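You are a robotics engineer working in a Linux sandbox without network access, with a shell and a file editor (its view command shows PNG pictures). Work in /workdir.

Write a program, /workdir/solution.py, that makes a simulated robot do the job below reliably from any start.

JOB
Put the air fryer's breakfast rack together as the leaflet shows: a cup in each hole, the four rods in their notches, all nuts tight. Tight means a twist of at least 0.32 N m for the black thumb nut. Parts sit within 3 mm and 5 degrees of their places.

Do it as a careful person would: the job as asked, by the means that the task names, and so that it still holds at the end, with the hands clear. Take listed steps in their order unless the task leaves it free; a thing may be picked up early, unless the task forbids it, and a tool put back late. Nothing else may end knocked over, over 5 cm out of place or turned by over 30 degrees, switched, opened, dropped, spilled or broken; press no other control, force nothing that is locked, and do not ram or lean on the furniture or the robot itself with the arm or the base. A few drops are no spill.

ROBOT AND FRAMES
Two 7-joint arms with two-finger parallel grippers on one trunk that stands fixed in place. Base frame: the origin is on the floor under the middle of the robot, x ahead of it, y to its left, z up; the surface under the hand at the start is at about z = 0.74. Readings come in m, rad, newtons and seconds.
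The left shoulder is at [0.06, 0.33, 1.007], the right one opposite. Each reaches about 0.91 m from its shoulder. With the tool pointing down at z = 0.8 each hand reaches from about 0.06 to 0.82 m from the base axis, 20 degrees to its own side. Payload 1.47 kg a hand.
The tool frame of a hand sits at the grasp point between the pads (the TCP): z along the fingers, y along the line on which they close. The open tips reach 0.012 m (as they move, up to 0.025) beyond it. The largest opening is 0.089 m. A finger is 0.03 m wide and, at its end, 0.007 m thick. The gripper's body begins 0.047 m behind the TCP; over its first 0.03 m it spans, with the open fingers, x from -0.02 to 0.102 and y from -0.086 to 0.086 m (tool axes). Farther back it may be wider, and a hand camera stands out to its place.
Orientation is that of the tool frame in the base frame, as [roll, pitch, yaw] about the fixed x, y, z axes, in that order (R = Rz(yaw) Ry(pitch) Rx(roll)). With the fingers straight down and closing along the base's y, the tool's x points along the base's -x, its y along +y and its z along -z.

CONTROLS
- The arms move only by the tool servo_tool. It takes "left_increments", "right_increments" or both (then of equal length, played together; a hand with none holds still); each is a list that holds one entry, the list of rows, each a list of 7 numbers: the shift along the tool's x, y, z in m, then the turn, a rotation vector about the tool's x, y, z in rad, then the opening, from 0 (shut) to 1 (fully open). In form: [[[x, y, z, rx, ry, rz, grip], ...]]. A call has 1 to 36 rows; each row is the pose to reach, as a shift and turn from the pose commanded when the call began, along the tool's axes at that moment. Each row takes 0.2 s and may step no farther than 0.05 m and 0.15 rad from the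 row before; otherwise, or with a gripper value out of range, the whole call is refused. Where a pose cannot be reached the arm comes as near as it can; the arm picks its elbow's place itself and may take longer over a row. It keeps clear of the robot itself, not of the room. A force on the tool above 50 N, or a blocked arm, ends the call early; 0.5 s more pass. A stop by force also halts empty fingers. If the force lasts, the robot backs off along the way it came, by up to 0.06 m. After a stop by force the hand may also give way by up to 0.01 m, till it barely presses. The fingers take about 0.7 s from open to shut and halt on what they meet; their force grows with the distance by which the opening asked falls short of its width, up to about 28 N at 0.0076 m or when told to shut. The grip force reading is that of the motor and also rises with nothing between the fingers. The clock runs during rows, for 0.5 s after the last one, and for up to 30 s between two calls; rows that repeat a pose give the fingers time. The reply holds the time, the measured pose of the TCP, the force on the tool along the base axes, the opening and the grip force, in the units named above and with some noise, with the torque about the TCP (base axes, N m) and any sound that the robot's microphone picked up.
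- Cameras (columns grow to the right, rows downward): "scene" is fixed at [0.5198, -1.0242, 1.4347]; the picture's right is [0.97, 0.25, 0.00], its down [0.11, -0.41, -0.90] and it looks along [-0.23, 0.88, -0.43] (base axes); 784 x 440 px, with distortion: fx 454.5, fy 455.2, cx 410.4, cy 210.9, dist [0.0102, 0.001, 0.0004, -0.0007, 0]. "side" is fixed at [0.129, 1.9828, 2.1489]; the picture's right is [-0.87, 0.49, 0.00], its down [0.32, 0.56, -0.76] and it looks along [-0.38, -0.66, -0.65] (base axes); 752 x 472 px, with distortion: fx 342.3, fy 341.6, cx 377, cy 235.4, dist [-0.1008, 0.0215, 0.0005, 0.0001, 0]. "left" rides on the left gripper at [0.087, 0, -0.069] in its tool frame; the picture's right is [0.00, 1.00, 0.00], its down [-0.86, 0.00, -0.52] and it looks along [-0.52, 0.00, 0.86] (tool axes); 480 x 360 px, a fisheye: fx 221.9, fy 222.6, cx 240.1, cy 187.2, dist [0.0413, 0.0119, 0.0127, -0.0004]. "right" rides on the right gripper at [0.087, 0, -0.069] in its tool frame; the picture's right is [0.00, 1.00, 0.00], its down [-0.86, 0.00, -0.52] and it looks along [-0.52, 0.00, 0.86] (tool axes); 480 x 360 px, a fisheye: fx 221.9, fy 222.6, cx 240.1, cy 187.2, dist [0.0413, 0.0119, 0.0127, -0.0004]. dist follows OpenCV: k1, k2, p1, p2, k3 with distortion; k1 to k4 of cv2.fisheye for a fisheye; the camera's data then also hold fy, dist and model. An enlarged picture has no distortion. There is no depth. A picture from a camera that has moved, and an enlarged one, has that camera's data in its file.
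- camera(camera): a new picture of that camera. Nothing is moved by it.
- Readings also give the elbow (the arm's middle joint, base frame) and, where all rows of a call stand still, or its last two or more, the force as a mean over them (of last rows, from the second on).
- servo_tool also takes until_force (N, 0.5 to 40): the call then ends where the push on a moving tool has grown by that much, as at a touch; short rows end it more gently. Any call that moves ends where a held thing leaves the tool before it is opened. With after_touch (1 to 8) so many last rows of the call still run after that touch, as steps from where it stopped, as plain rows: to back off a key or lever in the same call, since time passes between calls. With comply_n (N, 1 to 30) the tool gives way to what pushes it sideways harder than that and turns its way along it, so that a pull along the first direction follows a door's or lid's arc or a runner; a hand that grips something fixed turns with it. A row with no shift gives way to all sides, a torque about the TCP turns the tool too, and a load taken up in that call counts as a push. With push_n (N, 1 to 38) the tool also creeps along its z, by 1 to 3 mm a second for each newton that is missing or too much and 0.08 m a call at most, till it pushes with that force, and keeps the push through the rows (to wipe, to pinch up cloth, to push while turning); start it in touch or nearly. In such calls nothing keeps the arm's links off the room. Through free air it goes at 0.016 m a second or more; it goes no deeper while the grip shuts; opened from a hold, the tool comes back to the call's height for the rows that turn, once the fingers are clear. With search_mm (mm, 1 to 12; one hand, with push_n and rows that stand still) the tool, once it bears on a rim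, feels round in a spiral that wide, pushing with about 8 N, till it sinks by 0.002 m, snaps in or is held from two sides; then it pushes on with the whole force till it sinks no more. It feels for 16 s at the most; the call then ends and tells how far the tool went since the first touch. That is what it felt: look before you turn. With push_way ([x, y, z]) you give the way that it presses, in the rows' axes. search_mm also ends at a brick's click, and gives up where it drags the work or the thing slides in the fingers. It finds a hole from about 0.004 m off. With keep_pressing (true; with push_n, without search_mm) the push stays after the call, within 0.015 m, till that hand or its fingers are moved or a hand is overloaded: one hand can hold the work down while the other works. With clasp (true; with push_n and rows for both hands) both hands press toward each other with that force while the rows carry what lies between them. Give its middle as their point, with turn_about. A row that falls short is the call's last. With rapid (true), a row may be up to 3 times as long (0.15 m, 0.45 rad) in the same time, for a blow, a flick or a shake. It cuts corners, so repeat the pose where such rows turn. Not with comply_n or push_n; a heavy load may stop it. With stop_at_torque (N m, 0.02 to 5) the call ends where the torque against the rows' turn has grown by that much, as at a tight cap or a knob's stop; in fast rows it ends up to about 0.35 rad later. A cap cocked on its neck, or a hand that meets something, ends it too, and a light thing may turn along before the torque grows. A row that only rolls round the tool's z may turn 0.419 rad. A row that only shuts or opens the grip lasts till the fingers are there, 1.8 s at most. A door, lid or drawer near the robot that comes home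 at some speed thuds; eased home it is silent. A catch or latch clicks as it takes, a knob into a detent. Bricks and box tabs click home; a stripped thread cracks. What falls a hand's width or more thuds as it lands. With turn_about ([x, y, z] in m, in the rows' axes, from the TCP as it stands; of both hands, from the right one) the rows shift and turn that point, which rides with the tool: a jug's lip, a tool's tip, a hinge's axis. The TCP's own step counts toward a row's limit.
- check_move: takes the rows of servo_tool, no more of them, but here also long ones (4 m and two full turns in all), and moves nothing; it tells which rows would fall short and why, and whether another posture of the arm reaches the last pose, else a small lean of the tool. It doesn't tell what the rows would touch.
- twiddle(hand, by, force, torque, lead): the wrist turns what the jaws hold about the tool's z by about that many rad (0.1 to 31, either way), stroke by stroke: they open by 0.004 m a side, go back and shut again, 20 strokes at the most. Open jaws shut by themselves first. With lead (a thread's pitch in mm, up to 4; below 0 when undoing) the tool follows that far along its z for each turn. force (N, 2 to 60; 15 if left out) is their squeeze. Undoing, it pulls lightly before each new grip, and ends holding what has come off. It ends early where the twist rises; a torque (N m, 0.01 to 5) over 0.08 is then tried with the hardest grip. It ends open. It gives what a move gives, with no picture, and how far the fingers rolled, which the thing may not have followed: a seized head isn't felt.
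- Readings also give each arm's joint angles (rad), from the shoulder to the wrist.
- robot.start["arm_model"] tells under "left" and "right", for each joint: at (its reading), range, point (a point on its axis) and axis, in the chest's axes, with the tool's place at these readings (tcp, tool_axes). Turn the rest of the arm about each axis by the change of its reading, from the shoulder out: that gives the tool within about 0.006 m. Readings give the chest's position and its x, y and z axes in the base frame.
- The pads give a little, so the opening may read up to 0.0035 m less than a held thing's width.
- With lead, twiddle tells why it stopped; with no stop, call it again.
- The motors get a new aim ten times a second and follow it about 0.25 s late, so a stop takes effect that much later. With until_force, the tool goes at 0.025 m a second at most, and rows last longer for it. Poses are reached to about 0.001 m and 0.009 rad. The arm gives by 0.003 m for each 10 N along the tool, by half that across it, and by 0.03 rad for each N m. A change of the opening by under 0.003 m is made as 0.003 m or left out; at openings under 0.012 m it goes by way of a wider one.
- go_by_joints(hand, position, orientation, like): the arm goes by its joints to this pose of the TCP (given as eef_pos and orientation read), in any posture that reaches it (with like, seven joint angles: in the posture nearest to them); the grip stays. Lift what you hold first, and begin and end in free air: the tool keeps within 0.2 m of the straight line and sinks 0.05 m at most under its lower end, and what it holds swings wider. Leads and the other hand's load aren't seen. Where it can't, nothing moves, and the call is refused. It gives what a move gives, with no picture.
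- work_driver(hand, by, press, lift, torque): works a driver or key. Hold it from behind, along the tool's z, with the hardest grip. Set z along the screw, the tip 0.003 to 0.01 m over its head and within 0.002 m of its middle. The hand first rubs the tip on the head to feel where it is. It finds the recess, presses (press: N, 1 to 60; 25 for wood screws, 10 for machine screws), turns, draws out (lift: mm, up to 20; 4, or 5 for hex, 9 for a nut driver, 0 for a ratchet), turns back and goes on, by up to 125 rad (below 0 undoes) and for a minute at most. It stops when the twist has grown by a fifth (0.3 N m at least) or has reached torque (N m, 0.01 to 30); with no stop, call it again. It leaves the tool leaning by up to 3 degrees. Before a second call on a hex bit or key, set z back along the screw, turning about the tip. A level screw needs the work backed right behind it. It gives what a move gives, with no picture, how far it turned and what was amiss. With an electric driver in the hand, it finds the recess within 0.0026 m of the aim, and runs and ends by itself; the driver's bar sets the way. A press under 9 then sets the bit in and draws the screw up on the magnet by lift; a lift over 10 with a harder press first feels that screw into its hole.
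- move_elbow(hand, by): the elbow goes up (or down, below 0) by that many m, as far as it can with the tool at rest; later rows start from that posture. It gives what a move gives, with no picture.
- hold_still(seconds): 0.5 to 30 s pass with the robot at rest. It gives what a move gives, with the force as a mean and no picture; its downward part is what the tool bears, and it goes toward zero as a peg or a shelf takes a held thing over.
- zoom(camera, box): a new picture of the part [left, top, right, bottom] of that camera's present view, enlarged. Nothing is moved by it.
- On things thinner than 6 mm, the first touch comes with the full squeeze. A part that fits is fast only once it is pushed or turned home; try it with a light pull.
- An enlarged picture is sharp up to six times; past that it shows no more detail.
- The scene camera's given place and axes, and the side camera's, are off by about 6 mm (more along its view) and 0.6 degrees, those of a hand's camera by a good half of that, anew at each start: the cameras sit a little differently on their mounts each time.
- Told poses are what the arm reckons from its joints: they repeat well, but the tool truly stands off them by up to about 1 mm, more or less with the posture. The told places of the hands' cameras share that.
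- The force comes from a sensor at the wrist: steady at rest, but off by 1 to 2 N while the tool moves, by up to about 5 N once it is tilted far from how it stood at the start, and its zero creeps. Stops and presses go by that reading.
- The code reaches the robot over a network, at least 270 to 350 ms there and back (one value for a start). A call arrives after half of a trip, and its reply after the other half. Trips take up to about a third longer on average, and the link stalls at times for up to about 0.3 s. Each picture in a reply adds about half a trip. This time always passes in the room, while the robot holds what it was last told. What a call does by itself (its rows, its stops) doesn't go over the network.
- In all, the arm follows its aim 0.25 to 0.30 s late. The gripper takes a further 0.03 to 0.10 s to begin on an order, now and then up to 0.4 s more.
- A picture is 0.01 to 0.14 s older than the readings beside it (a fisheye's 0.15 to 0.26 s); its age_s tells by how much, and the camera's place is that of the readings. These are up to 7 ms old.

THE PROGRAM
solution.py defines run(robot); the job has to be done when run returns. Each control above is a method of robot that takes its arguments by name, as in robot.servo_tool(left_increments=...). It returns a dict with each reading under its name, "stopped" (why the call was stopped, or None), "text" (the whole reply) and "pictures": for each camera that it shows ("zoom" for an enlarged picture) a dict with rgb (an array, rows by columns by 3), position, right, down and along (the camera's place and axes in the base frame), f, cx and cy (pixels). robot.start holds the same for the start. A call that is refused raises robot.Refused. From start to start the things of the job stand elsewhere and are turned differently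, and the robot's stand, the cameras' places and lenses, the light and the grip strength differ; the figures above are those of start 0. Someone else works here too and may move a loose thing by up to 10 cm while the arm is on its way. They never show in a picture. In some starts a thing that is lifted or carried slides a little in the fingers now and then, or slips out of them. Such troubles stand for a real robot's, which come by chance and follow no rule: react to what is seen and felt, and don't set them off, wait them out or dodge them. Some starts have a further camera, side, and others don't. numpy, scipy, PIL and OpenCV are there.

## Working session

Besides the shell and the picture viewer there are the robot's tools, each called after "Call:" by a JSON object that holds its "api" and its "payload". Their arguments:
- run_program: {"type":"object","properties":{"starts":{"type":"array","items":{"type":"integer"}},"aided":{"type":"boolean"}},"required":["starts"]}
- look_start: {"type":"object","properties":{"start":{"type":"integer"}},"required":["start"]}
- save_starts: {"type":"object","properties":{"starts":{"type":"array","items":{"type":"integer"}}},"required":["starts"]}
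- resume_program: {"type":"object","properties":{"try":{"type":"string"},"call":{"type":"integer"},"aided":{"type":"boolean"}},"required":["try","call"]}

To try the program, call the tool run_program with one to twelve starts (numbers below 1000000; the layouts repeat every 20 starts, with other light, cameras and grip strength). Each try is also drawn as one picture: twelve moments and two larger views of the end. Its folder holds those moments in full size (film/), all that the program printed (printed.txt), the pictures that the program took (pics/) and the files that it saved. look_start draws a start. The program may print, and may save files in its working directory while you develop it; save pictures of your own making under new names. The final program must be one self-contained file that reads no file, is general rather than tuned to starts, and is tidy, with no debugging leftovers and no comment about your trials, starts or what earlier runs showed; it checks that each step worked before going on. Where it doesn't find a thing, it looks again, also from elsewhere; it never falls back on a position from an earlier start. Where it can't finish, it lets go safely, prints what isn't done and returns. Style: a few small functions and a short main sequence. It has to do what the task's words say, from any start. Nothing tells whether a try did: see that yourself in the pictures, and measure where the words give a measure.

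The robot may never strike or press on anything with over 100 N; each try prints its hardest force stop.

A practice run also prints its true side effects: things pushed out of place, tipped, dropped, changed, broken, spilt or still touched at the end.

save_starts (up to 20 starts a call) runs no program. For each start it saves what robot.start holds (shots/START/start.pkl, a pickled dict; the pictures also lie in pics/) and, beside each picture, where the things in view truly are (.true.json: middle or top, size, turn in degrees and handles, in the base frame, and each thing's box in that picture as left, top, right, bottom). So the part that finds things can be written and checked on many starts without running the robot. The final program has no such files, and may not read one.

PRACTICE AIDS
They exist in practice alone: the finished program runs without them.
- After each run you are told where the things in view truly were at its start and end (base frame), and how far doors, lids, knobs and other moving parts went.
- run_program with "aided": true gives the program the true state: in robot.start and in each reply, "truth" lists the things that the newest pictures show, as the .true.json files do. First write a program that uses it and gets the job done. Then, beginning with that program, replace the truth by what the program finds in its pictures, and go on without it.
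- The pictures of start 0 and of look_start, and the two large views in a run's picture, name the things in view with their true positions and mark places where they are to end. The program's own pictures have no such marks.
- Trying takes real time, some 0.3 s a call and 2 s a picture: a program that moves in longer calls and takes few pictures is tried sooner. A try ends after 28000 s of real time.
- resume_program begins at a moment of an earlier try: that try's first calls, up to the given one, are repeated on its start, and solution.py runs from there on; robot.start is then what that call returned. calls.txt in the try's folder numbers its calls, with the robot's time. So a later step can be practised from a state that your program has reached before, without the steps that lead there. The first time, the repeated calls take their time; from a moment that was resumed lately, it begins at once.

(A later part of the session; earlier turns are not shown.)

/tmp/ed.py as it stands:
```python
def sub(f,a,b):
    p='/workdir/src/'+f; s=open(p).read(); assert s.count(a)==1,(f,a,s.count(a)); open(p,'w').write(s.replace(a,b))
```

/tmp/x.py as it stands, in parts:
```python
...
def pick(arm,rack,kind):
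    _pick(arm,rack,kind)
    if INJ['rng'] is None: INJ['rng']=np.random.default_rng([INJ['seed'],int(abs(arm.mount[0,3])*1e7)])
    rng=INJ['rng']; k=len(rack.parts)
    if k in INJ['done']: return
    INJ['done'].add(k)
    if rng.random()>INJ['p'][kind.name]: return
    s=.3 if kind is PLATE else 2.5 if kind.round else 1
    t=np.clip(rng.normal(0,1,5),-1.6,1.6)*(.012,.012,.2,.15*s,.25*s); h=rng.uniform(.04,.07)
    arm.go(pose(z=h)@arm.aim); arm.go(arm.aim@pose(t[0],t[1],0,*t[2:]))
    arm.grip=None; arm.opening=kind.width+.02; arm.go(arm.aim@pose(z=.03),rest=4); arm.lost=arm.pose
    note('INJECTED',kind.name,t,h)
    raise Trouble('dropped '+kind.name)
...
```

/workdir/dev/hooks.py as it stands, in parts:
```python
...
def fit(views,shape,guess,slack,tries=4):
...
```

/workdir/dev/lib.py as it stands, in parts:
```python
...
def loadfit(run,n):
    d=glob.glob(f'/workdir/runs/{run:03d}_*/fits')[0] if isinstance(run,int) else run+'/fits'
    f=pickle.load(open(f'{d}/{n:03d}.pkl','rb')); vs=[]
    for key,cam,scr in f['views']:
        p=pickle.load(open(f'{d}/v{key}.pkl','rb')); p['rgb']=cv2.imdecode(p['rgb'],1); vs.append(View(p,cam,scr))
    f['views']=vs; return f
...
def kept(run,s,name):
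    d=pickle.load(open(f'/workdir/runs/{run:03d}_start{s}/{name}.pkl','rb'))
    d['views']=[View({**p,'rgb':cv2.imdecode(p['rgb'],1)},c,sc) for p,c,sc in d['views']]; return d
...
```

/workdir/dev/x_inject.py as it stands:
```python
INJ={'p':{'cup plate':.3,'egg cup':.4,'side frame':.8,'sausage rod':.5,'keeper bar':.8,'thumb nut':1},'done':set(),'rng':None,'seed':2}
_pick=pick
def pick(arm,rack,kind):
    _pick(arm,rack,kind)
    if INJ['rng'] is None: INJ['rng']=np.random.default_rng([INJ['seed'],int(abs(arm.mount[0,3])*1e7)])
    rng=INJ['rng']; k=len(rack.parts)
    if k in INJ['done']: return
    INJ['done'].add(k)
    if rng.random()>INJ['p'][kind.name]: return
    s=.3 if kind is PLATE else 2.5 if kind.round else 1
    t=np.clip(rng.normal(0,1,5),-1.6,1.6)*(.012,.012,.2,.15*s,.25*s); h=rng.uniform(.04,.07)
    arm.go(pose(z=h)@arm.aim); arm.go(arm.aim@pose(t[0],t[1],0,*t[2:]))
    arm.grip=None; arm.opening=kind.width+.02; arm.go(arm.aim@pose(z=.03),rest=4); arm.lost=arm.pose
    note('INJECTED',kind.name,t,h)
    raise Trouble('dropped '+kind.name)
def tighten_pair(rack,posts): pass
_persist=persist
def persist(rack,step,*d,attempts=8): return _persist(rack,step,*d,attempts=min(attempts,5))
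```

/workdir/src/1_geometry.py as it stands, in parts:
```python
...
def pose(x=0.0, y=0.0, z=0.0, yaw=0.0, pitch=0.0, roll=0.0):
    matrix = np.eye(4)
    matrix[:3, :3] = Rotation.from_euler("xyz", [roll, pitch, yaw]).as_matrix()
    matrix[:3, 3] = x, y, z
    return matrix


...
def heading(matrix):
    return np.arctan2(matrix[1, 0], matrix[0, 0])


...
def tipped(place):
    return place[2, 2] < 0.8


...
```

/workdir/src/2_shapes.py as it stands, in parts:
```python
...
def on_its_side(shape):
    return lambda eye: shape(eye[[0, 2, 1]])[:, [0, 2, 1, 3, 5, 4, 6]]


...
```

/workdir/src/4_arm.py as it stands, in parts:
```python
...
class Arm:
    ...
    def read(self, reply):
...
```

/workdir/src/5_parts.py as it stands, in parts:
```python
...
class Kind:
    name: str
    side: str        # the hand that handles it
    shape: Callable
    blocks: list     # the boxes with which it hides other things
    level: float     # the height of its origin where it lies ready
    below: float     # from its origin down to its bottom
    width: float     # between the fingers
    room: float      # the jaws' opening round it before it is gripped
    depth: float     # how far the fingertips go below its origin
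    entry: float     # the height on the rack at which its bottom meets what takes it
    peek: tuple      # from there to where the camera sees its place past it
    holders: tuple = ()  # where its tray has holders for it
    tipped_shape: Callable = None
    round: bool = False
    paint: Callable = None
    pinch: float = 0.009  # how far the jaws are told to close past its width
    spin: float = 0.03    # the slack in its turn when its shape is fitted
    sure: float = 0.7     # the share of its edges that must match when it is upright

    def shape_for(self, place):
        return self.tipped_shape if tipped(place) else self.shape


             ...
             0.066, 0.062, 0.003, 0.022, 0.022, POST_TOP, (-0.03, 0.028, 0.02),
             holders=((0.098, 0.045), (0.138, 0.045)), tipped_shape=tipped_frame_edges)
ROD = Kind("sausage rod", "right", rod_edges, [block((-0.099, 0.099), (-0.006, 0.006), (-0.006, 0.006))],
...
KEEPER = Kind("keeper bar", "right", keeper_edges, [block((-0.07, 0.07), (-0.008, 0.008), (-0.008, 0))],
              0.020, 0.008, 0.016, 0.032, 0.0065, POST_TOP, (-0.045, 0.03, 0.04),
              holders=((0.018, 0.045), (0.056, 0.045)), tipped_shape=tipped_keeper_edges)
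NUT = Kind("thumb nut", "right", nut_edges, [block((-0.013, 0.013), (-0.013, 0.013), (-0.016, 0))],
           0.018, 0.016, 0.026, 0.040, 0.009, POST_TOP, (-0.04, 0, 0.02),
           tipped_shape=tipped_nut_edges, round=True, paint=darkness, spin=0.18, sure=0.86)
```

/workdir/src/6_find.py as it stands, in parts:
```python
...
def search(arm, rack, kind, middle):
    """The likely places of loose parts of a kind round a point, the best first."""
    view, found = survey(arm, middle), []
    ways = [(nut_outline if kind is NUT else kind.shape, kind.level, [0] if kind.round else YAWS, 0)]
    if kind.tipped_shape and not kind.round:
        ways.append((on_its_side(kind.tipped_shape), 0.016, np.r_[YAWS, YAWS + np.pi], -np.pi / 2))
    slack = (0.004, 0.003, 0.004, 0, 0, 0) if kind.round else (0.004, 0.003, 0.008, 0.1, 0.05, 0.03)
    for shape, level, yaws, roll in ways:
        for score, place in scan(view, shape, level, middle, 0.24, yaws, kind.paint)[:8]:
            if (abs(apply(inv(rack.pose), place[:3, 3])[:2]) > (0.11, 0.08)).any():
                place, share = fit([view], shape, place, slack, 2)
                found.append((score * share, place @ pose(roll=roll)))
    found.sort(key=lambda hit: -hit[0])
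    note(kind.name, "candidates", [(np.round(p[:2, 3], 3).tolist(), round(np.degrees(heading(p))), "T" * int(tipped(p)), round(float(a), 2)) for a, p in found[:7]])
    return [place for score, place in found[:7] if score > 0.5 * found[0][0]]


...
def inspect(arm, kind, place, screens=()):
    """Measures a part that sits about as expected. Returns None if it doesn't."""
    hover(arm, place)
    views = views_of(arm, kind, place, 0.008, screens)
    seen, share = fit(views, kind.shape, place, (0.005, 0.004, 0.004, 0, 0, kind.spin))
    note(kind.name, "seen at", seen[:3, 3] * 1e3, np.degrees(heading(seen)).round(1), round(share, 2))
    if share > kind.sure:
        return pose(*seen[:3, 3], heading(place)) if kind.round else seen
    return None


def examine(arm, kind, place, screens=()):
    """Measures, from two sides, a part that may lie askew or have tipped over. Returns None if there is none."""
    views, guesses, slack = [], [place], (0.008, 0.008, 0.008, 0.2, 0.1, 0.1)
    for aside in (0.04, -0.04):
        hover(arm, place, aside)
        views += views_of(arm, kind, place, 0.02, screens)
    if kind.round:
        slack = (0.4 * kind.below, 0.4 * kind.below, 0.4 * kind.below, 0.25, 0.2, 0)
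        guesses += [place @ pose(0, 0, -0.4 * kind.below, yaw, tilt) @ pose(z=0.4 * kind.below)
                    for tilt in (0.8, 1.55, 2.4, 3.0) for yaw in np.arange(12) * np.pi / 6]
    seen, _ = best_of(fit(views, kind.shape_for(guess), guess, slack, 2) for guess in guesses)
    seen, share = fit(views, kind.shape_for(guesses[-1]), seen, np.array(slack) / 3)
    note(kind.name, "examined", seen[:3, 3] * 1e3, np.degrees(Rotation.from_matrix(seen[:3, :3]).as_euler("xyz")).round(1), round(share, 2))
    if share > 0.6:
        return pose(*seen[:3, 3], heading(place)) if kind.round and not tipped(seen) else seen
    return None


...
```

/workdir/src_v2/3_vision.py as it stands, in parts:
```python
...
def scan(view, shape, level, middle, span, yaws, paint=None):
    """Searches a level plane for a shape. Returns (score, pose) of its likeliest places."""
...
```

View /workdir/runs/042_start27/film.png

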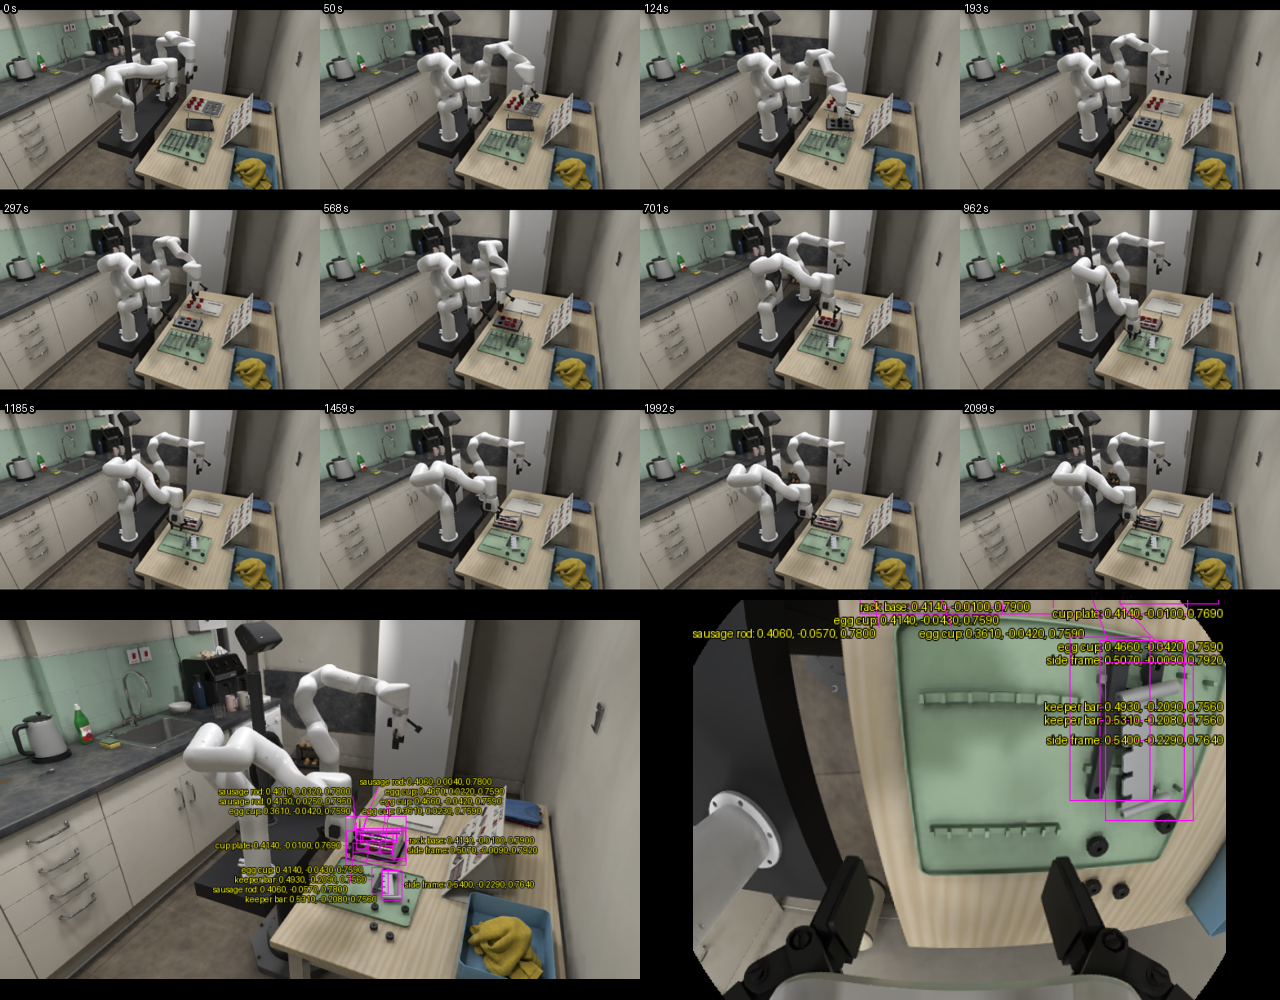

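```bash
cd /workdir; awk -F'[][ ]' '$2>=156' runs/041_start21/log.txt | grep -v "cand\|jaws\| 0\.[0-4][0-9]*$" | cut -c1-170 | head -30; python3 - <<'E'
import glob,re,collections,numpy as np
D=collections.defaultdict(list)
for f in glob.glob('runs/03[3-7]_*/log.txt')+glob.glob('runs/04*/log.txt'):
    for l in open(f):
        m=re.search(r'\] ([a-z ]+) examined .* ([0-9.]+)$',l.strip())
        if m: D[m[1]].append(float(m[2]))
for k,v in D.items(): print(k,np.histogram(v,[0,.4,.5,.55,.6,.65,.7,.75,.8,.85,.9,1.01])[0])
E
```

```text
[201 1643s f52] keeper bar examined [438.68 -40.54 755.1 ] [ -86.6    0.1 -179.6] 0.64
[207 1653s f52] met [-0.09  0.12 18.1   2.79  1.24  2.72] [-0.1  0.1  1. ] [-0.07 -0.02  0.01]
[207 1653s f52] TROUBLE the fingers met something on the way to the keeper bar
[207 1653s f52] === step t207 real 803
[251 1702s f69] keeper bar examined [438.41 -39.5  754.84] [ -81.6    0.  -179.9] 0.71
[257 1712s f69] met [-0.04  0.15 19.56  2.12  1.52  1.61] [-0.2  0.9  0.3] [-0.12 -0.04 -0.01]
[257 1712s f69] TROUBLE the fingers met something on the way to the keeper bar
[257 1712s f69] === step t257 real 839
[301 1766s f86] keeper bar examined [ 461.2  -272.84  749.26] [-96.7  -4.7 179.5] 0.64
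[309 1779s f86] gripped 0.0084 27.7 [-0.1  1.4  0.4] [ 0.35 -0.38  0.33  2.58 -0.19  3.38]
[312 1787s f86] STOP go_by_joints stopped (right hand): the held thing left the tool; the commanded pose is now the measured one
[312 1787s f86] TEXT go_by_joints ['stopped (right hand): the held thing left the tool; the commanded pose is now the measured one']
[312 1787s f86] TROUBLE stopped (right hand): the held thing left the tool; the commanded pose is now the measured one
[312 1787s f86] === step t312 real 888
[334 1814s f92] keeper bar examined [ 641.24 -207.1   755.02] [ -99.4   -1.  -159.1] 0.83
[342 1828s f92] gripped 0.0084 28.3 [-1.7  0.4  1.2] [-0.16 -0.05  0.15  7.9   6.55  3.28]
[347 1841s f92] TEXT servo_tool ['heard: thud, thud, thud, thud']
[358 1857s f94] REFUSED it found no way there; nothing moved
[359 1860s f94] STOP servo_tool stopped in row 10 (right hand): the held thing left the tool; the commanded pose is now the measured one
[359 1860s f94] TROUBLE stopped in row 10 (right hand): the held thing left the tool; the commanded pose is now the measured one
[359 1860s f94] === step t359 real 952
[371 1875s f98] keeper bar examined [ 531.63 -218.75  753.87] [-83.9  -0.9   3.2] 0.71
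[379 1889s f98] gripped 0.008 28.0 [-1.1 -0.4  3.2] [ 0.33 -0.26  0.79 -7.5  -2.1  -0.3 ]
[385 1903s f98] STOP go_by_joints stopped (right hand): the held thing left the tool; the commanded pose is now the measured one
[385 1903s f98] TEXT go_by_joints ['stopped (right hand): the held thing left the tool; the commanded pose is now the measured one']
[385 1903s f98] TROUBLE stopped (right hand): the held thing left the tool; the commanded pose is now the measured one
[385 1903s f98] === step t385 real 988
[385 1903s f98] TROUBLE it has failed too often
side frame [136  50   8   1   0   1   0   2   5   7  22]
thumb nut [16 18  3  3  1  9  5  1  0  0  0]
egg cup [0 0 0 0 0 0 0 2 3 2 3]
keeper bar [18  3  2  1  2  0  3  0  1  1  9]
sausage rod [77  4  2  1  3  2  0  1  0  0  0]
```

```bash
cd /workdir; grep "cand" runs/041_start21/log.txt | cut -c1-300; cat > /tmp/a6.py <<'E'
exec(open('/workdir/dev/lib.py').read())
exec(open('/workdir/src/5_parts.py').read())
YAWS=np.radians(np.arange(0,180,2))
def search(view,kind,middle,n=8):
    found=[]
    ways = [(kind.shape, kind.level, YAWS, 0),(on_its_side(kind.tipped_shape), 0.016, np.r_[YAWS, YAWS + np.pi], -np.pi / 2)]
    for shape, level, yaws, roll in ways:
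        for score, place in scan(view, shape, level, middle, 0.24, yaws, kind.paint)[:n]:
                place, share = fit([view], shape, place, (0.004, 0.003, 0.008, 0.1, 0.05, 0.03), 2)
                found.append((score * share, place @ pose(roll=roll),score,share))
    found.sort(key=lambda hit: -hit[0])
    return [(np.round(p[:2,3]*1e3).astype(int).tolist(),round(np.degrees(heading(p))),'T'*int(tipped(p)),round(float(a),2)) for _,p,a,b in found[:6]]
for n in (26,50):
    v=loadfit(41,n)['views'][0]; print(v.picture.get('model'))
    for paint in (None,darkness): print(search(v,replace(KEEPER,paint=paint),np.array([.52,-.2])))
for s in (30,31,33,34,36,38):
    d=kept(36,s,'bar0'); print(s,[(t['centre'][:2],t['tilt']) for t in d['truth'] if t['name']=='keeper bar'])
    print('   ',search(d['views'][0],replace(KEEPER,paint=darkness),d['middle']))
E
python3 /tmp/a6.py
```

```text
[91 1496s f26] keeper bar candidates [([0.537, -0.159], -90, 'T', 0.6), ([0.381, -0.149], -91, 'T', 0.37), ([0.457, -0.267], -180, 'T', 0.35), ([0.385, -0.254], -89, 'T', 0.33), ([0.624, -0.317], 2, 'T', 0.25), ([0.455, -0.141], 178, '', 0.23), ([0.456, -0.263], 0, '', 0.21)]
[192 1632s f50] keeper bar candidates [([0.434, -0.039], 180, 'T', 0.49), ([0.459, -0.268], -180, 'T', 0.37), ([0.382, -0.15], -91, 'T', 0.36), ([0.386, -0.255], -89, 'T', 0.33), ([0.567, -0.395], 102, '', 0.26), ([0.457, -0.263], 0, '', 0.23), ([0.609, -0.108], 8, '', 0.19)]
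[242 1692s f67] keeper bar candidates [([0.434, -0.039], 179, 'T', 0.48), ([0.459, -0.268], -180, 'T', 0.39), ([0.382, -0.149], -91, 'T', 0.37), ([0.386, -0.255], -89, 'T', 0.31), ([0.458, -0.263], 0, '', 0.24), ([0.455, -0.141], 178, '', 0.22), ([0.573, -0.396], 102, '', 0.2)]
[292 1753s f84] keeper bar candidates [([0.459, -0.267], -180, 'T', 0.37), ([0.382, -0.149], -91, 'T', 0.33), ([0.626, -0.318], 1, 'T', 0.33), ([0.386, -0.255], -89, 'T', 0.31), ([0.458, -0.263], 179, '', 0.22), ([0.611, -0.203], 170, '', 0.18), ([0.563, -0.385], 89, '', 0.0)]
[315 1792s f88] keeper bar candidates [([0.641, -0.201], -158, 'T', 0.36), ([0.392, 0.123], -6, 'T', 0.3)]
[362 1864s f96] keeper bar candidates [([0.63, -0.276], -177, 'T', 0.38), ([0.532, -0.212], 2, 'T', 0.38)]
fisheye
[([435, -27], -180, 'T', 0.68), ([529, -159], 90, 'T', 0.7), ([501, -22], -2, 'T', 0.72), ([381, -149], -91, 'T', 0.6), ([458, -267], -180, 'T', 0.65), ([429, -24], 180, '', 0.51)]
[([529, -159], 90, 'T', 0.7), ([435, -27], -180, 'T', 0.65), ([501, -22], -2, 'T', 0.72), ([380, -149], -91, 'T', 0.57), ([623, -84], -180, 'T', 0.58), ([500, -34], -174, 'T', 0.62)]
fisheye
[([434, -19], 0, 'T', 0.61), ([501, -22], -2, 'T', 0.72), ([435, -30], -176, 'T', 0.62), ([382, -150], -91, 'T', 0.61), ([459, -268], -180, 'T', 0.63), ([476, -22], -3, 'T', 0.63)]
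[([501, -22], -2, 'T', 0.72), ([435, -30], -176, 'T', 0.62), ([527, -21], 0, 'T', 0.59), ([476, -22], -3, 'T', 0.63), ([434, -18], -5, 'T', 0.6), ([420, -17], -7, 'T', 0.62)]
30 [([0.583, -0.162], 0), ([0.554, -0.151], 0)]
    [([552, -150], 83, '', 0.65), ([366, -236], -95, 'T', 0.57), ([581, -161], 88, '', 0.7), ([378, -130], -97, 'T', 0.59), ([393, -210], -101, 'T', 0.54), ([668, -264], 82, 'T', 0.55)]
31 [([0.531, -0.11], 0), ([0.486, -0.094], 88)]
    [([530, -110], 90, '', 0.72), ([322, -204], -89, 'T', 0.57), ([322, -99], -91, 'T', 0.55), ([382, -175], -95, 'T', 0.55), ([344, -136], -86, 'T', 0.58), ([382, -144], -87, 'T', 0.55)]
33 [([0.581, -0.16], 0), ([0.546, -0.166], 0)]
    [([580, -159], 90, '', 0.7), ([545, -165], 78, '', 0.6), ([373, -254], -89, 'T', 0.57), ([373, -148], -91, 'T', 0.56), ([515, -15], 0, 'T', 0.6), ([397, -226], -95, 'T', 0.56)]
34 [([0.527, -0.092], 0), ([0.473, -0.102], 31)]
    [([525, -91], 106, '', 0.6), ([321, -99], -91, 'T', 0.57), ([471, -101], 87, '', 0.62), ([320, -205], -89, 'T', 0.54), ([383, -136], -85, 'T', 0.59), ([459, -137], -87, 'T', 0.56)]
36 [([0.57, -0.164], 0), ([0.539, -0.147], 0)]
    [([538, -146], 90, '', 0.61), ([372, -150], -91, 'T', 0.63), ([568, -163], 77, '', 0.68), ([371, -256], -89, 'T', 0.54), ([435, -187], -87, 'T', 0.62), ([395, -226], -94, 'T', 0.6)]
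38 [([0.487, -0.146], 5), ([0.443, -0.168], 0)]
    [([486, -147], 114, '', 0.66), ([273, -254], -89, 'T', 0.59), ([443, -169], 91, '', 0.61), ([219, -66], 88, 'T', 0.61), ([272, -149], -91, 'T', 0.58), ([335, -190], -85, 'T', 0.59)]
```

```bash
cd /workdir; for f in runs/03[3-7]_*/log.txt runs/04*/log.txt; do grep -v jaws $f | grep -A1 -E "(rod|frame|bar) examined.* 0\.(5[5-9]|6|7)[0-9]*$" | grep -v "^--" | cut -c1-130 | sed "s#^#${f:5:11} #"; done; cat > /tmp/a7.py <<'E'
src=open('/tmp/a6.py').read().split('for n in (26')[0]; exec(src)
def greyness(image):
    red, green, blue = cv2.blur(image, (3, 3)).transpose(2, 0, 1)
    return cv2.dilate(np.clip((0.13 - (2 * green - red - blue) / (red + green + blue + 1)) / 0.06, 0, 1), np.ones((5, 5)))
K=replace(KEEPER,paint=greyness)
for n in (26,50):
    v=loadfit(41,n)['views'][0]; print(search(v,K,np.array([.52,-.2])))
for s in (29,30,31,33,34,36,38):
    d=kept(36,s,'bar0'); print(s,[(t['centre'][:2],t['tilt']) for t in d['truth'] if t['name']=='keeper bar'])
    print('   ',search(d['views'][0],K,d['middle'])[:4])
E
python3 /tmp/a7.py
```

```text
035_start21 [799 1228s f303] keeper bar examined [ 625.14 -183.1   751.77] [19.5 -0.2 76.8] 0.72
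035_start21 [802 1235s f303] met [-0.19 -0.04  8.28 -0.89  2.24  3.49] [-0.5  0.9  0.2] [-0.14 -0.09  0.01]
035_start24 [1173 1591s f405] sausage rod examined [ 277.53 -201.22  752.08] [ 0.2 -4.2 82.5] 0.66
035_start24 [1176 1598s f405] met [ 0.31 -0.16  4.92 -2.65  1.5   0.73] [ 1.   0.7 -0.2] [-0.13  0.17  0.01]
035_start24 [1207 1632s f411] sausage rod examined [ 278.1  -201.82  763.39] [-0.2  3.  82.9] 0.55
035_start24 [1212 1638s f412] sausage rod seen at [ 404.41 -207.97  759.95] 89.0 0.25
035_start24 [1279 1712s f430] sausage rod examined [ 278.01 -201.78  761.85] [-0.2  2.  82.7] 0.62
035_start24 [1284 1722s f430] gripped 0.0109 16.6 [ 1.9  0.6 -0.6] [ 0.09  0.49 -0.18  1.25 -0.75 -0.15]
035_start26 [468 758s f179] side frame examined [440.37 -60.97 980.82] [  -0.1   -0.1 -179.9] 0.79
035_start26 [473 769s f179] gripped 0.0027 24.9 [ 0.2 -0.1  0.1] [-0.23  0.21 -0.4   0.15  1.59  3.02]
037_start21 [473 770s f262] side frame examined [ 672.21 -159.93  806.57] [ 3.   1.1 90.2] 0.58
037_start21 [477 776s f278] side frame candidates [([0.671, -0.159], 90, '', 0.35), ([0.441, -0.186], 82, '', 0.26), ([0.417, -0.186], 90, '',
037_start21 [614 961s f329] side frame examined [ 550.55 -142.89  767.32] [-90.1  -0.5  98.6] 0.67
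037_start21 [619 972s f329] gripped 0.0332 18.6 [-1.6  0.6  9.7] [  1.21  -2.9    7.02 -12.12  -0.98  -4.02]
037_start21 [699 1091s f352] sausage rod examined [ 510.02 -202.49  755.61] [ 0.   1.8 91. ] 0.78
037_start21 [704 1101s f352] gripped 0.0115 22.6 [-0.7  0.6  0.4] [ 0.22 -0.05  0.36  1.26 -0.1  -4.5 ]
037_start21 [737 1141s f358] sausage rod examined [ 473.83 -204.58  752.41] [-0.1  3.  89.8] 0.67
037_start21 [742 1151s f358] gripped 0.0115 21.6 [-0.6  0.7  0.4] [ 0.25  0.26 -0.01 -2.6   1.94 -0.57]
037_start21 [809 1234s f373] sausage rod examined [ 398.32 -204.54  753.37] [-0.  -3.1 90.2] 0.64
037_start21 [814 1244s f373] gripped 0.0115 20.7 [-0.3  0.8  0.2] [ 0.16  0.4  -0.09  3.84 -0.5  -2.86]
037_start21 [891 1329s f388] sausage rod examined [ 436.07 -203.89  753.39] [-0.  -2.8 90.2] 0.64
037_start21 [896 1339s f388] gripped 0.0115 21.9 [-0.1  1.   0.4] [-0.08 -0.11  0.1   1.08  0.67  1.75]
037_start27 [436 713s f216] side frame examined [ 481.67 -243.29  762.82] [-91.3  -3.  111.6] 0.75
037_start27 [441 724s f216] gripped 0.038 24.5 [-0.2  0.4  1.8] [-0.22 -0.13  0.89  2.23  3.03  3.82]
041_start21 [16 1409s f3] keeper bar examined [ 535.5  -159.61  750.  ] [31.4 -0.3 90.4] 0.55
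041_start21 [21 1415s f4] keeper bar seen at [ 585.02 -158.83  758.96] 87.7 0.33
041_start21 [201 1643s f52] keeper bar examined [438.68 -40.54 755.1 ] [ -86.6    0.1 -179.6] 0.64
041_start21 [207 1653s f52] met [-0.09  0.12 18.1   2.79  1.24  2.72] [-0.1  0.1  1. ] [-0.07 -0.02  0.01]
041_start21 [251 1702s f69] keeper bar examined [438.41 -39.5  754.84] [ -81.6    0.  -179.9] 0.71
041_start21 [257 1712s f69] met [-0.04  0.15 19.56  2.12  1.52  1.61] [-0.2  0.9  0.3] [-0.12 -0.04 -0.01]
041_start21 [301 1766s f86] keeper bar examined [ 461.2  -272.84  749.26] [-96.7  -4.7 179.5] 0.64
041_start21 [309 1779s f86] gripped 0.0084 27.7 [-0.1  1.4  0.4] [ 0.35 -0.38  0.33  2.58 -0.19  3.38]
041_start21 [371 1875s f98] keeper bar examined [ 531.63 -218.75  753.87] [-83.9  -0.9   3.2] 0.71
041_start21 [379 1889s f98] gripped 0.008 28.0 [-1.1 -0.4  3.2] [ 0.33 -0.26  0.79 -7.5  -2.1  -0.3 ]
[([435, -27], -180, 'T', 0.68), ([529, -159], 90, 'T', 0.7), ([501, -22], -2, 'T', 0.72), ([429, -24], 180, '', 0.51), ([373, -154], 91, 'T', 0.56), ([377, -254], 90, 'T', 0.55)]
[([434, -19], 0, 'T', 0.61), ([501, -22], -2, 'T', 0.72), ([526, -21], 0, 'T', 0.6), ([435, -30], -176, 'T', 0.62), ([476, -22], -3, 'T', 0.63), ([375, -150], 90, 'T', 0.57)]
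29 [([0.48, -0.16], 0), ([0.436, -0.155], 0)]
    [([435, -154], 107, '', 0.54), ([223, -165], -90, 'T', 0.59), ([295, -212], -94, 'T', 0.57), ([222, -327], -89, 'T', 0.58)]
30 [([0.583, -0.162], 0), ([0.554, -0.151], 0)]
    [([505, -178], -96, 'T', 0.58), ([461, -214], -96, 'T', 0.59), ([496, -226], 84, 'T', 0.6), ([386, -166], -96, 'T', 0.59)]
31 [([0.531, -0.11], 0), ([0.486, -0.094], 88)]
    [([530, -110], 90, '', 0.72), ([453, -183], -90, 'T', 0.58), ([445, -127], 90, 'T', 0.58), ([380, -177], -90, 'T', 0.58)]
33 [([0.581, -0.16], 0), ([0.546, -0.166], 0)]
    [([580, -159], 90, '', 0.7), ([504, -183], -90, 'T', 0.57), ([545, -165], 78, '', 0.6), ([495, -223], 90, 'T', 0.57)]
34 [([0.527, -0.092], 0), ([0.473, -0.102], 31)]
    [([444, -136], 90, 'T', 0.6), ([413, -174], -90, 'T', 0.6), ([525, -91], 106, '', 0.6), ([372, -184], 90, 'T', 0.57)]
36 [([0.57, -0.164], 0), ([0.539, -0.147], 0)]
    [([495, -187], 90, 'T', 0.6), ([387, -184], -90, 'T', 0.6), ([538, -146], 90, '', 0.61), ([568, -163], 77, '', 0.68)]
38 [([0.487, -0.146], 5), ([0.443, -0.168], 0)]
    [([405, -182], 90, 'T', 0.58), ([486, -147], 114, '', 0.66), ([443, -169], 91, '', 0.61), ([225, -166], -90, 'T', 0.59)]
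```

```bash
cd /workdir; python3 - <<'E'
exec(open('/tmp/ed.py').read())
sub('5_parts.py','''    sure: float = 0.7     # the share of its edges that must match when it is upright
''','''    upright_share: float = 0.7  # the share of its edges that must match when it sits as expected
    askew_share: float = 0.6    # and when it is measured from two sides
''')
sub('5_parts.py','sure=0.86','upright_share=0.86')
sub('5_parts.py','tipped_shape=tipped_frame_edges)','tipped_shape=tipped_frame_edges, askew_share=0.72)')
sub('5_parts.py','tipped_shape=tipped_keeper_edges)','tipped_shape=tipped_keeper_edges, askew_share=0.78)')
sub('6_find.py','kind.sure','kind.upright_share')
sub('6_find.py','if share > 0.6:','if share > kind.askew_share:')
sub('6_find.py','> (0.11, 0.08)','> (0.118, 0.085)')
E
sed "s/^def tighten_pair.*//; s/^INJ=.*/INJ={'p':{'cup plate':0,'egg cup':0,'side frame':0,'sausage rod':0,'keeper bar':0,'thumb nut':1},'done':set(),'rng':None,'seed':3}/; s/min(attempts,5)/min(attempts,6)/; s/else 2.5 if kind.round/else 3 if kind.round/" dev/x_inject.py > /tmp/x.py; dev/build.sh /tmp/x.py
```

```text
(no output)
```

Call:
{"api": "run_program", "payload": {"starts": [32,55,21,26,46]}}

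```text
start 32: the program ran to its end; ended at 982 s after 652 calls; force stops 0; side effects: none; picture: runs/043_start32/film.png
truly, at the start (base frame, m): rack base middle [0.404, 0.012, 0.79], turned 150.0 degrees; cup plate middle [0.494, 0.318, 0.766], turned -89.0 degrees; egg cup middle [0.384, 0.39, 0.759], turned -89.0 degrees; egg cup middle [0.369, 0.316, 0.759], turned -89.0 degrees; egg cup middle [0.37, 0.24, 0.759], turned -89.0 degrees; egg cup middle [0.293, 0.391, 0.759], turned -89.0 degrees; egg cup middle [0.295, 0.315, 0.759], turned -89.0 degrees; egg cup middle [0.296, 0.239, 0.759], turned -89.0 degrees; side frame middle [0.563, -0.21, 0.775], turned -90.0 degrees; keeper bar middle [0.481, -0.21, 0.756], turned -90.0 degrees; side frame middle [0.523, -0.21, 0.775], turned -90.0 degrees; keeper bar middle [0.443, -0.21, 0.756], turned -90.0 degrees; sausage rod middle [0.402, -0.255, 0.758], turned 0.0 degrees; sausage rod middle [0.364, -0.255, 0.758], turned 0.0 degrees; sausage rod middle [0.326, -0.255, 0.758], turned 0.0 degrees; sausage rod middle [0.288, -0.255, 0.758], turned 0.0 degrees
truly, at the end (base frame, m): rack base middle [0.359, -0.008, 0.79], turned -178.0 degrees; cup plate middle [0.359, -0.008, 0.769], turned 2.0 degrees; egg cup middle [0.36, -0.042, 0.759], turned 171.0 degrees; egg cup middle [0.41, 0.025, 0.759], turned 96.0 degrees; egg cup middle [0.358, 0.023, 0.759], turned 155.0 degrees; egg cup middle [0.413, -0.039, 0.759], turned 78.0 degrees; egg cup middle [0.307, -0.042, 0.759], turned -82.0 degrees; egg cup middle [0.304, 0.022, 0.759], turned -67.0 degrees; side frame middle [0.268, -0.011, 0.792], turned -88.0 degrees; keeper bar middle [0.268, -0.01, 0.827], turned -88.0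 degrees; side frame middle [0.452, -0.005, 0.792], turned -88.0 degrees; keeper bar middle [0.452, -0.005, 0.827], turned -88.0 degrees; sausage rod middle [0.36, -0.049, 0.814], turned -88.0 degrees; sausage rod middle [0.36, -0.022, 0.814], turned -88.0 degrees; sausage rod middle [0.36, 0.005, 0.814], turned -88.0 degrees; sausage rod middle [0.358, 0.033, 0.814], turned -88.0 degrees
step 1 call 100 Attempt 1: stopped in row 4 (left hand): the held thing left the tool; the commanded pose is now the measured one
step 1 call 101 Attempt 2: stopped in row 2 (left hand): the held thing left the tool; the commanded pose is now the measured one
step 15 call 534 Attempt 1: dropped thumb nut
step 16 call 581 Attempt 1: dropped thumb nut
step 16 call 612 Attempt 2: row 1 steps farther than a row can; nothing moved
step 16 call 619 Attempt 3: row 1 steps farther than a row can; nothing moved
step 16 call 626 Attempt 4: row 1 steps farther than a row can; nothing moved
step 16 call 633 Attempt 5: row 1 steps farther than a row can; nothing moved
step 16 call 640 Attempt 6: row 1 steps farther than a row can; nothing moved
Not done: thumb nut, thumb nut, thumb nut, tightening the nuts
real 673

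start 55: the program ran to its end; ended at 1478 s after 895 calls; force stops 2, the hardest at 50 N; side effects: none; picture: runs/043_start55/film.png
truly, at the start (base frame, m): rack base middle [0.476, 0.041, 0.79], turned 72.0 degrees; cup plate middle [0.55, 0.315, 0.766], turned -90.0 degrees; egg cup middle [0.425, 0.391, 0.759], turned -90.0 degrees; egg cup middle [0.425, 0.315, 0.759], turned -90.0 degrees; egg cup middle [0.425, 0.239, 0.759], turned -90.0 degrees; egg cup middle [0.351, 0.391, 0.759], turned -90.0 degrees; egg cup middle [0.351, 0.315, 0.759], turned -90.0 degrees; egg cup middle [0.351, 0.239, 0.759], turned -90.0 degrees; side frame middle [0.613, -0.21, 0.775], turned -90.0 degrees; keeper bar middle [0.531, -0.21, 0.756], turned -90.0 degrees; side frame middle [0.573, -0.21, 0.775], turned -90.0 degrees; keeper bar middle [0.493, -0.21, 0.756], turned -90.0 degrees; sausage rod middle [0.453, -0.255, 0.758], turned 0.0 degrees; sausage rod middle [0.415, -0.255, 0.758], turned 0.0 degrees; sausage rod middle [0.377, -0.255, 0.758], turned 0.0 degrees; sausage rod middle [0.339, -0.255, 0.758], turned 0.0 degrees
truly, at the end (base frame, m): rack base middle [0.415, -0.009, 0.79], turned -1.0 degrees; cup plate middle [0.414, -0.01, 0.769], turned 179.0 degrees; egg cup middle [0.415, 0.022, 0.759], turned 124.0 degrees; egg cup middle [0.362, -0.042, 0.759], turned -88.0 degrees; egg cup middle [0.413, -0.042, 0.759], turned -166.0 degrees; egg cup middle [0.467, -0.043, 0.759], turned 77.0 degrees; egg cup middle [0.467, 0.021, 0.759], turned 92.0 degrees; egg cup middle [0.361, 0.022, 0.759], turned -73.0 degrees; side frame middle [0.507, -0.01, 0.792], turned -91.0 degrees; keeper bar middle [0.507, -0.009, 0.827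], turned -91.0 degrees; side frame middle [0.323, -0.008, 0.792], turned -90.0 degrees; keeper bar middle [0.324, -0.008, 0.827], turned -90.0 degrees; sausage rod middle [0.416, 0.032, 0.814], turned -91.0 degrees; sausage rod middle [0.416, 0.005, 0.814], turned -90.0 degrees; sausage rod middle [0.415, -0.021, 0.814], turned -91.0 degrees; sausage rod middle [0.415, -0.049, 0.814], turned -91.0 degrees
step 2 call 129 Attempt 1: stopped in row 4 (left hand): the held thing left the tool; the commanded pose is now the measured one
step 15 call 533 Attempt 1: dropped thumb nut
step 16 call 578 Attempt 1: dropped thumb nut
step 17 call 685 Attempt 1: dropped thumb nut
step 17 call 714 Attempt 2: stopped in row 12 (right hand): the force on the tool passed its limit at 50 N (the readings are from after the stop); the commanded pose is now the measured one
step 17 call 719 Attempt 3: stopped in row 14 (right hand): the force on the tool passed its limit at 50 N (the readings are from after the stop); the commanded pose is now the measured one
step 18 call 781 Attempt 1: dropped thumb nut
step 18 call 803 Attempt 2: the fingers met something on the way to the thumb nut
step 18 call 825 Attempt 3: the fingers met something on the way to the thumb nut
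step 18 call 847 Attempt 4: the fingers met something on the way to the thumb nut
step 18 call 869 Attempt 5: the fingers met something on the way to the thumb nut
step 18 call 891 Attempt 6: the fingers met something on the way to the thumb nut
Not done: thumb nut, tightening the nuts
real 1037

start 21: the program ran to its end; ended at 1398 s after 822 calls; force stops 0; side effects: none; picture: runs/043_start21/film.png
truly, at the start (base frame, m): rack base middle [0.551, 0.073, 0.79], turned 106.0 degrees; cup plate middle [0.615, 0.369, 0.766], turned -90.0 degrees; egg cup middle [0.49, 0.445, 0.759], turned -90.0 degrees; egg cup middle [0.49, 0.369, 0.759], turned -90.0 degrees; egg cup middle [0.49, 0.293, 0.759], turned -90.0 degrees; egg cup middle [0.416, 0.445, 0.759], turned -90.0 degrees; egg cup middle [0.416, 0.369, 0.759], turned -90.0 degrees; egg cup middle [0.416, 0.293, 0.759], turned -90.0 degrees; side frame middle [0.663, -0.16, 0.775], turned -90.0 degrees; keeper bar middle [0.581, -0.16, 0.756], turned -90.0 degrees; side frame middle [0.623, -0.16, 0.775], turned -90.0 degrees; keeper bar middle [0.543, -0.16, 0.756], turned -90.0 degrees; sausage rod middle [0.503, -0.205, 0.758], turned 0.0 degrees; sausage rod middle [0.465, -0.205, 0.758], turned 0.0 degrees; sausage rod middle [0.427, -0.205, 0.758], turned 0.0 degrees; sausage rod middle [0.389, -0.205, 0.758], turned 0.0 degrees
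truly, at the end (base frame, m): rack base middle [0.467, 0.041, 0.79], turned -180.0 degrees; cup plate middle [0.467, 0.04, 0.769], turned -180.0 degrees; egg cup middle [0.466, 0.073, 0.759], turned 164.0 degrees; egg cup middle [0.52, 0.074, 0.759], turned 84.0 degrees; egg cup middle [0.414, 0.073, 0.759], turned -85.0 degrees; egg cup middle [0.466, 0.009, 0.759], turned 162.0 degrees; egg cup middle [0.52, 0.01, 0.759], turned 83.0 degrees; egg cup middle [0.415, 0.009, 0.759], turned -84.0 degrees; side frame middle [0.375, 0.04, 0.792], turned -90.0 degrees; keeper bar middle [0.375, 0.042, 0.827], turned -90.0 degrees; side frame middle [0.559, 0.041, 0.792], turned -90.0 degrees; keeper bar middle [0.559, 0.042, 0.827], turned -90.0 degrees; sausage rod middle [0.467, 0.0, 0.814], turned -90.0 degrees; sausage rod middle [0.467, 0.026, 0.814], turned -90.0 degrees; sausage rod middle [0.467, 0.053, 0.814], turned -90.0 degrees; sausage rod middle [0.467, 0.082, 0.814], turned -90.0 degrees
step 15 call 517 Attempt 1: dropped thumb nut
step 16 call 592 Attempt 1: dropped thumb nut
step 16 call 614 Attempt 2: the fingers met something on the way to the thumb nut
step 16 call 636 Attempt 3: the fingers met something on the way to the thumb nut
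step 16 call 658 Attempt 4: the fingers met something on the way to the thumb nut
step 17 call 708 Attempt 1: the fingers met something on the way to the thumb nut
step 17 call 730 Attempt 2: the fingers met something on the way to the thumb nut
step 17 call 752 Attempt 3: the fingers met something on the way to the thumb nut
step 17 call 774 Attempt 4: the fingers met something on the way to the thumb nut
step 17 call 796 Attempt 5: the fingers met something on the way to the thumb nut
step 17 call 818 Attempt 6: the fingers met something on the way to the thumb nut
Not done: thumb nut, thumb nut, tightening the nuts
real 970

start 26: the program ran to its end; ended at 1575 s after 916 calls; force stops 0; side effects: none; picture: runs/043_start26/film.png
truly, at the start (base frame, m): rack base middle [0.546, 0.166, 0.79], turned -101.0 degrees; cup plate middle [0.55, 0.465, 0.766], turned -90.0 degrees; egg cup middle [0.425, 0.541, 0.759], turned -90.0 degrees; egg cup middle [0.425, 0.465, 0.759], turned -90.0 degrees; egg cup middle [0.425, 0.389, 0.759], turned -90.0 degrees; egg cup middle [0.351, 0.541, 0.759], turned -90.0 degrees; egg cup middle [0.351, 0.465, 0.759], turned -90.0 degrees; egg cup middle [0.351, 0.389, 0.759], turned -90.0 degrees; side frame middle [0.613, -0.06, 0.775], turned -90.0 degrees; keeper bar middle [0.531, -0.06, 0.756], turned -90.0 degrees; side frame middle [0.573, -0.06, 0.775], turned -90.0 degrees; keeper bar middle [0.493, -0.06, 0.756], turned -90.0 degrees; sausage rod middle [0.452, -0.105, 0.758], turned 0.0 degrees; sausage rod middle [0.414, -0.105, 0.758], turned 0.0 degrees; sausage rod middle [0.376, -0.105, 0.758], turned 0.0 degrees; sausage rod middle [0.338, -0.105, 0.758], turned 0.0 degrees
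truly, at the end (base frame, m): rack base middle [0.413, 0.143, 0.79], turned 180.0 degrees; cup plate middle [0.413, 0.142, 0.769], turned 0.0 degrees; egg cup middle [0.412, 0.109, 0.759], turned 157.0 degrees; egg cup middle [0.465, 0.11, 0.759], turned 83.0 degrees; egg cup middle [0.359, 0.174, 0.759], turned -100.0 degrees; egg cup middle [0.359, 0.11, 0.759], turned -126.0 degrees; egg cup middle [0.412, 0.174, 0.759], turned 156.0 degrees; egg cup middle [0.466, 0.175, 0.759], turned 72.0 degrees; side frame middle [0.506, 0.143, 0.792], turned -90.0 degrees; keeper bar middle [0.506, 0.143, 0.827], turned -90.0 degrees; side frame middle [0.321, 0.143, 0.792], turned -90.0 degrees; keeper bar middle [0.322, 0.143, 0.827], turned -90.0 degrees; sausage rod middle [0.414, 0.184, 0.814], turned -90.0 degrees; sausage rod middle [0.413, 0.157, 0.814], turned -90.0 degrees; sausage rod middle [0.413, 0.13, 0.814], turned -90.0 degrees; sausage rod middle [0.413, 0.103, 0.814], turned -90.0 degrees
step 0 call 55 Attempt 1: stopped (left hand): the held thing left the tool; the commanded pose is now the measured one
step 0 call 87 Attempt 2: the cup plate didn't go home
step 2 call 175 Attempt 1: the egg cup wasn't in the fingers as it should be
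step 8 call 390 Attempt 1: the side frame didn't go home
step 15 call 597 Attempt 1: dropped thumb nut
step 16 call 674 Attempt 1: dropped thumb nut
step 17 call 721 Attempt 1: dropped thumb nut
step 17 call 743 Attempt 2: the fingers met something on the way to the thumb nut
step 18 call 802 Attempt 1: the fingers met something on the way to the thumb nut
step 18 call 824 Attempt 2: the fingers met something on the way to the thumb nut
step 18 call 846 Attempt 3: the fingers met something on the way to the thumb nut
step 18 call 868 Attempt 4: the fingers met something on the way to the thumb nut
step 18 call 890 Attempt 5: the fingers met something on the way to the thumb nut
step 18 call 912 Attempt 6: the fingers met something on the way to the thumb nut
Not done: thumb nut, tightening the nuts
real 1122

start 46: the program ran to its end; ended at 1467 s after 859 calls; force stops 0; side effects: none; picture: runs/043_start46/film.png
truly, at the start (base frame, m): rack base middle [0.546, 0.166, 0.79], turned -101.0 degrees; cup plate middle [0.55, 0.465, 0.766], turned -90.0 degrees; egg cup middle [0.425, 0.541, 0.759], turned -90.0 degrees; egg cup middle [0.425, 0.465, 0.759], turned -90.0 degrees; egg cup middle [0.425, 0.389, 0.759], turned -90.0 degrees; egg cup middle [0.351, 0.541, 0.759], turned -90.0 degrees; egg cup middle [0.351, 0.465, 0.759], turned -90.0 degrees; egg cup middle [0.351, 0.389, 0.759], turned -90.0 degrees; side frame middle [0.613, -0.06, 0.775], turned -90.0 degrees; keeper bar middle [0.531, -0.06, 0.756], turned -90.0 degrees; side frame middle [0.573, -0.06, 0.775], turned -90.0 degrees; keeper bar middle [0.493, -0.06, 0.756], turned -90.0 degrees; sausage rod middle [0.452, -0.105, 0.758], turned 0.0 degrees; sausage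 rod middle [0.414, -0.105, 0.758], turned 0.0 degrees; sausage rod middle [0.376, -0.105, 0.758], turned 0.0 degrees; sausage rod middle [0.338, -0.105, 0.758], turned 0.0 degrees
truly, at the end (base frame, m): rack base middle [0.415, 0.141, 0.79], turned 180.0 degrees; cup plate middle [0.415, 0.14, 0.769], turned 0.0 degrees; egg cup middle [0.415, 0.171, 0.759], turned 151.0 degrees; egg cup middle [0.415, 0.109, 0.759], turned 161.0 degrees; egg cup middle [0.467, 0.109, 0.759], turned 80.0 degrees; egg cup middle [0.362, 0.108, 0.759], turned -126.0 degrees; egg cup middle [0.361, 0.172, 0.759], turned -112.0 degrees; egg cup middle [0.468, 0.173, 0.759], turned 74.0 degrees; side frame middle [0.508, 0.142, 0.792], turned -90.0 degrees; keeper bar middle [0.508, 0.141, 0.827], turned -90.0 degrees; side frame middle [0.324, 0.142, 0.792], turned -90.0 degrees; keeper bar middle [0.324, 0.141, 0.827], turned -90.0 degrees; sausage rod middle [0.416, 0.183, 0.814], turned -90.0 degrees; sausage rod middle [0.415, 0.156, 0.814], turned -90.0 degrees; sausage rod middle [0.416, 0.129, 0.814], turned -90.0 degrees; sausage rod middle [0.416, 0.102, 0.814], turned -90.0 degrees
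step 15 call 530 Attempt 1: dropped thumb nut
step 16 call 575 Attempt 1: dropped thumb nut
step 17 call 653 Attempt 1: dropped thumb nut
step 18 call 745 Attempt 1: the fingers met something on the way to the thumb nut
step 18 call 767 Attempt 2: the fingers met something on the way to the thumb nut
step 18 call 789 Attempt 3: the fingers met something on the way to the thumb nut
step 18 call 811 Attempt 4: the fingers met something on the way to the thumb nut
step 18 call 833 Attempt 5: the fingers met something on the way to the thumb nut
step 18 call 855 Attempt 6: the fingers met something on the way to the thumb nut
Not done: thumb nut, tightening the nuts
real 1018
```

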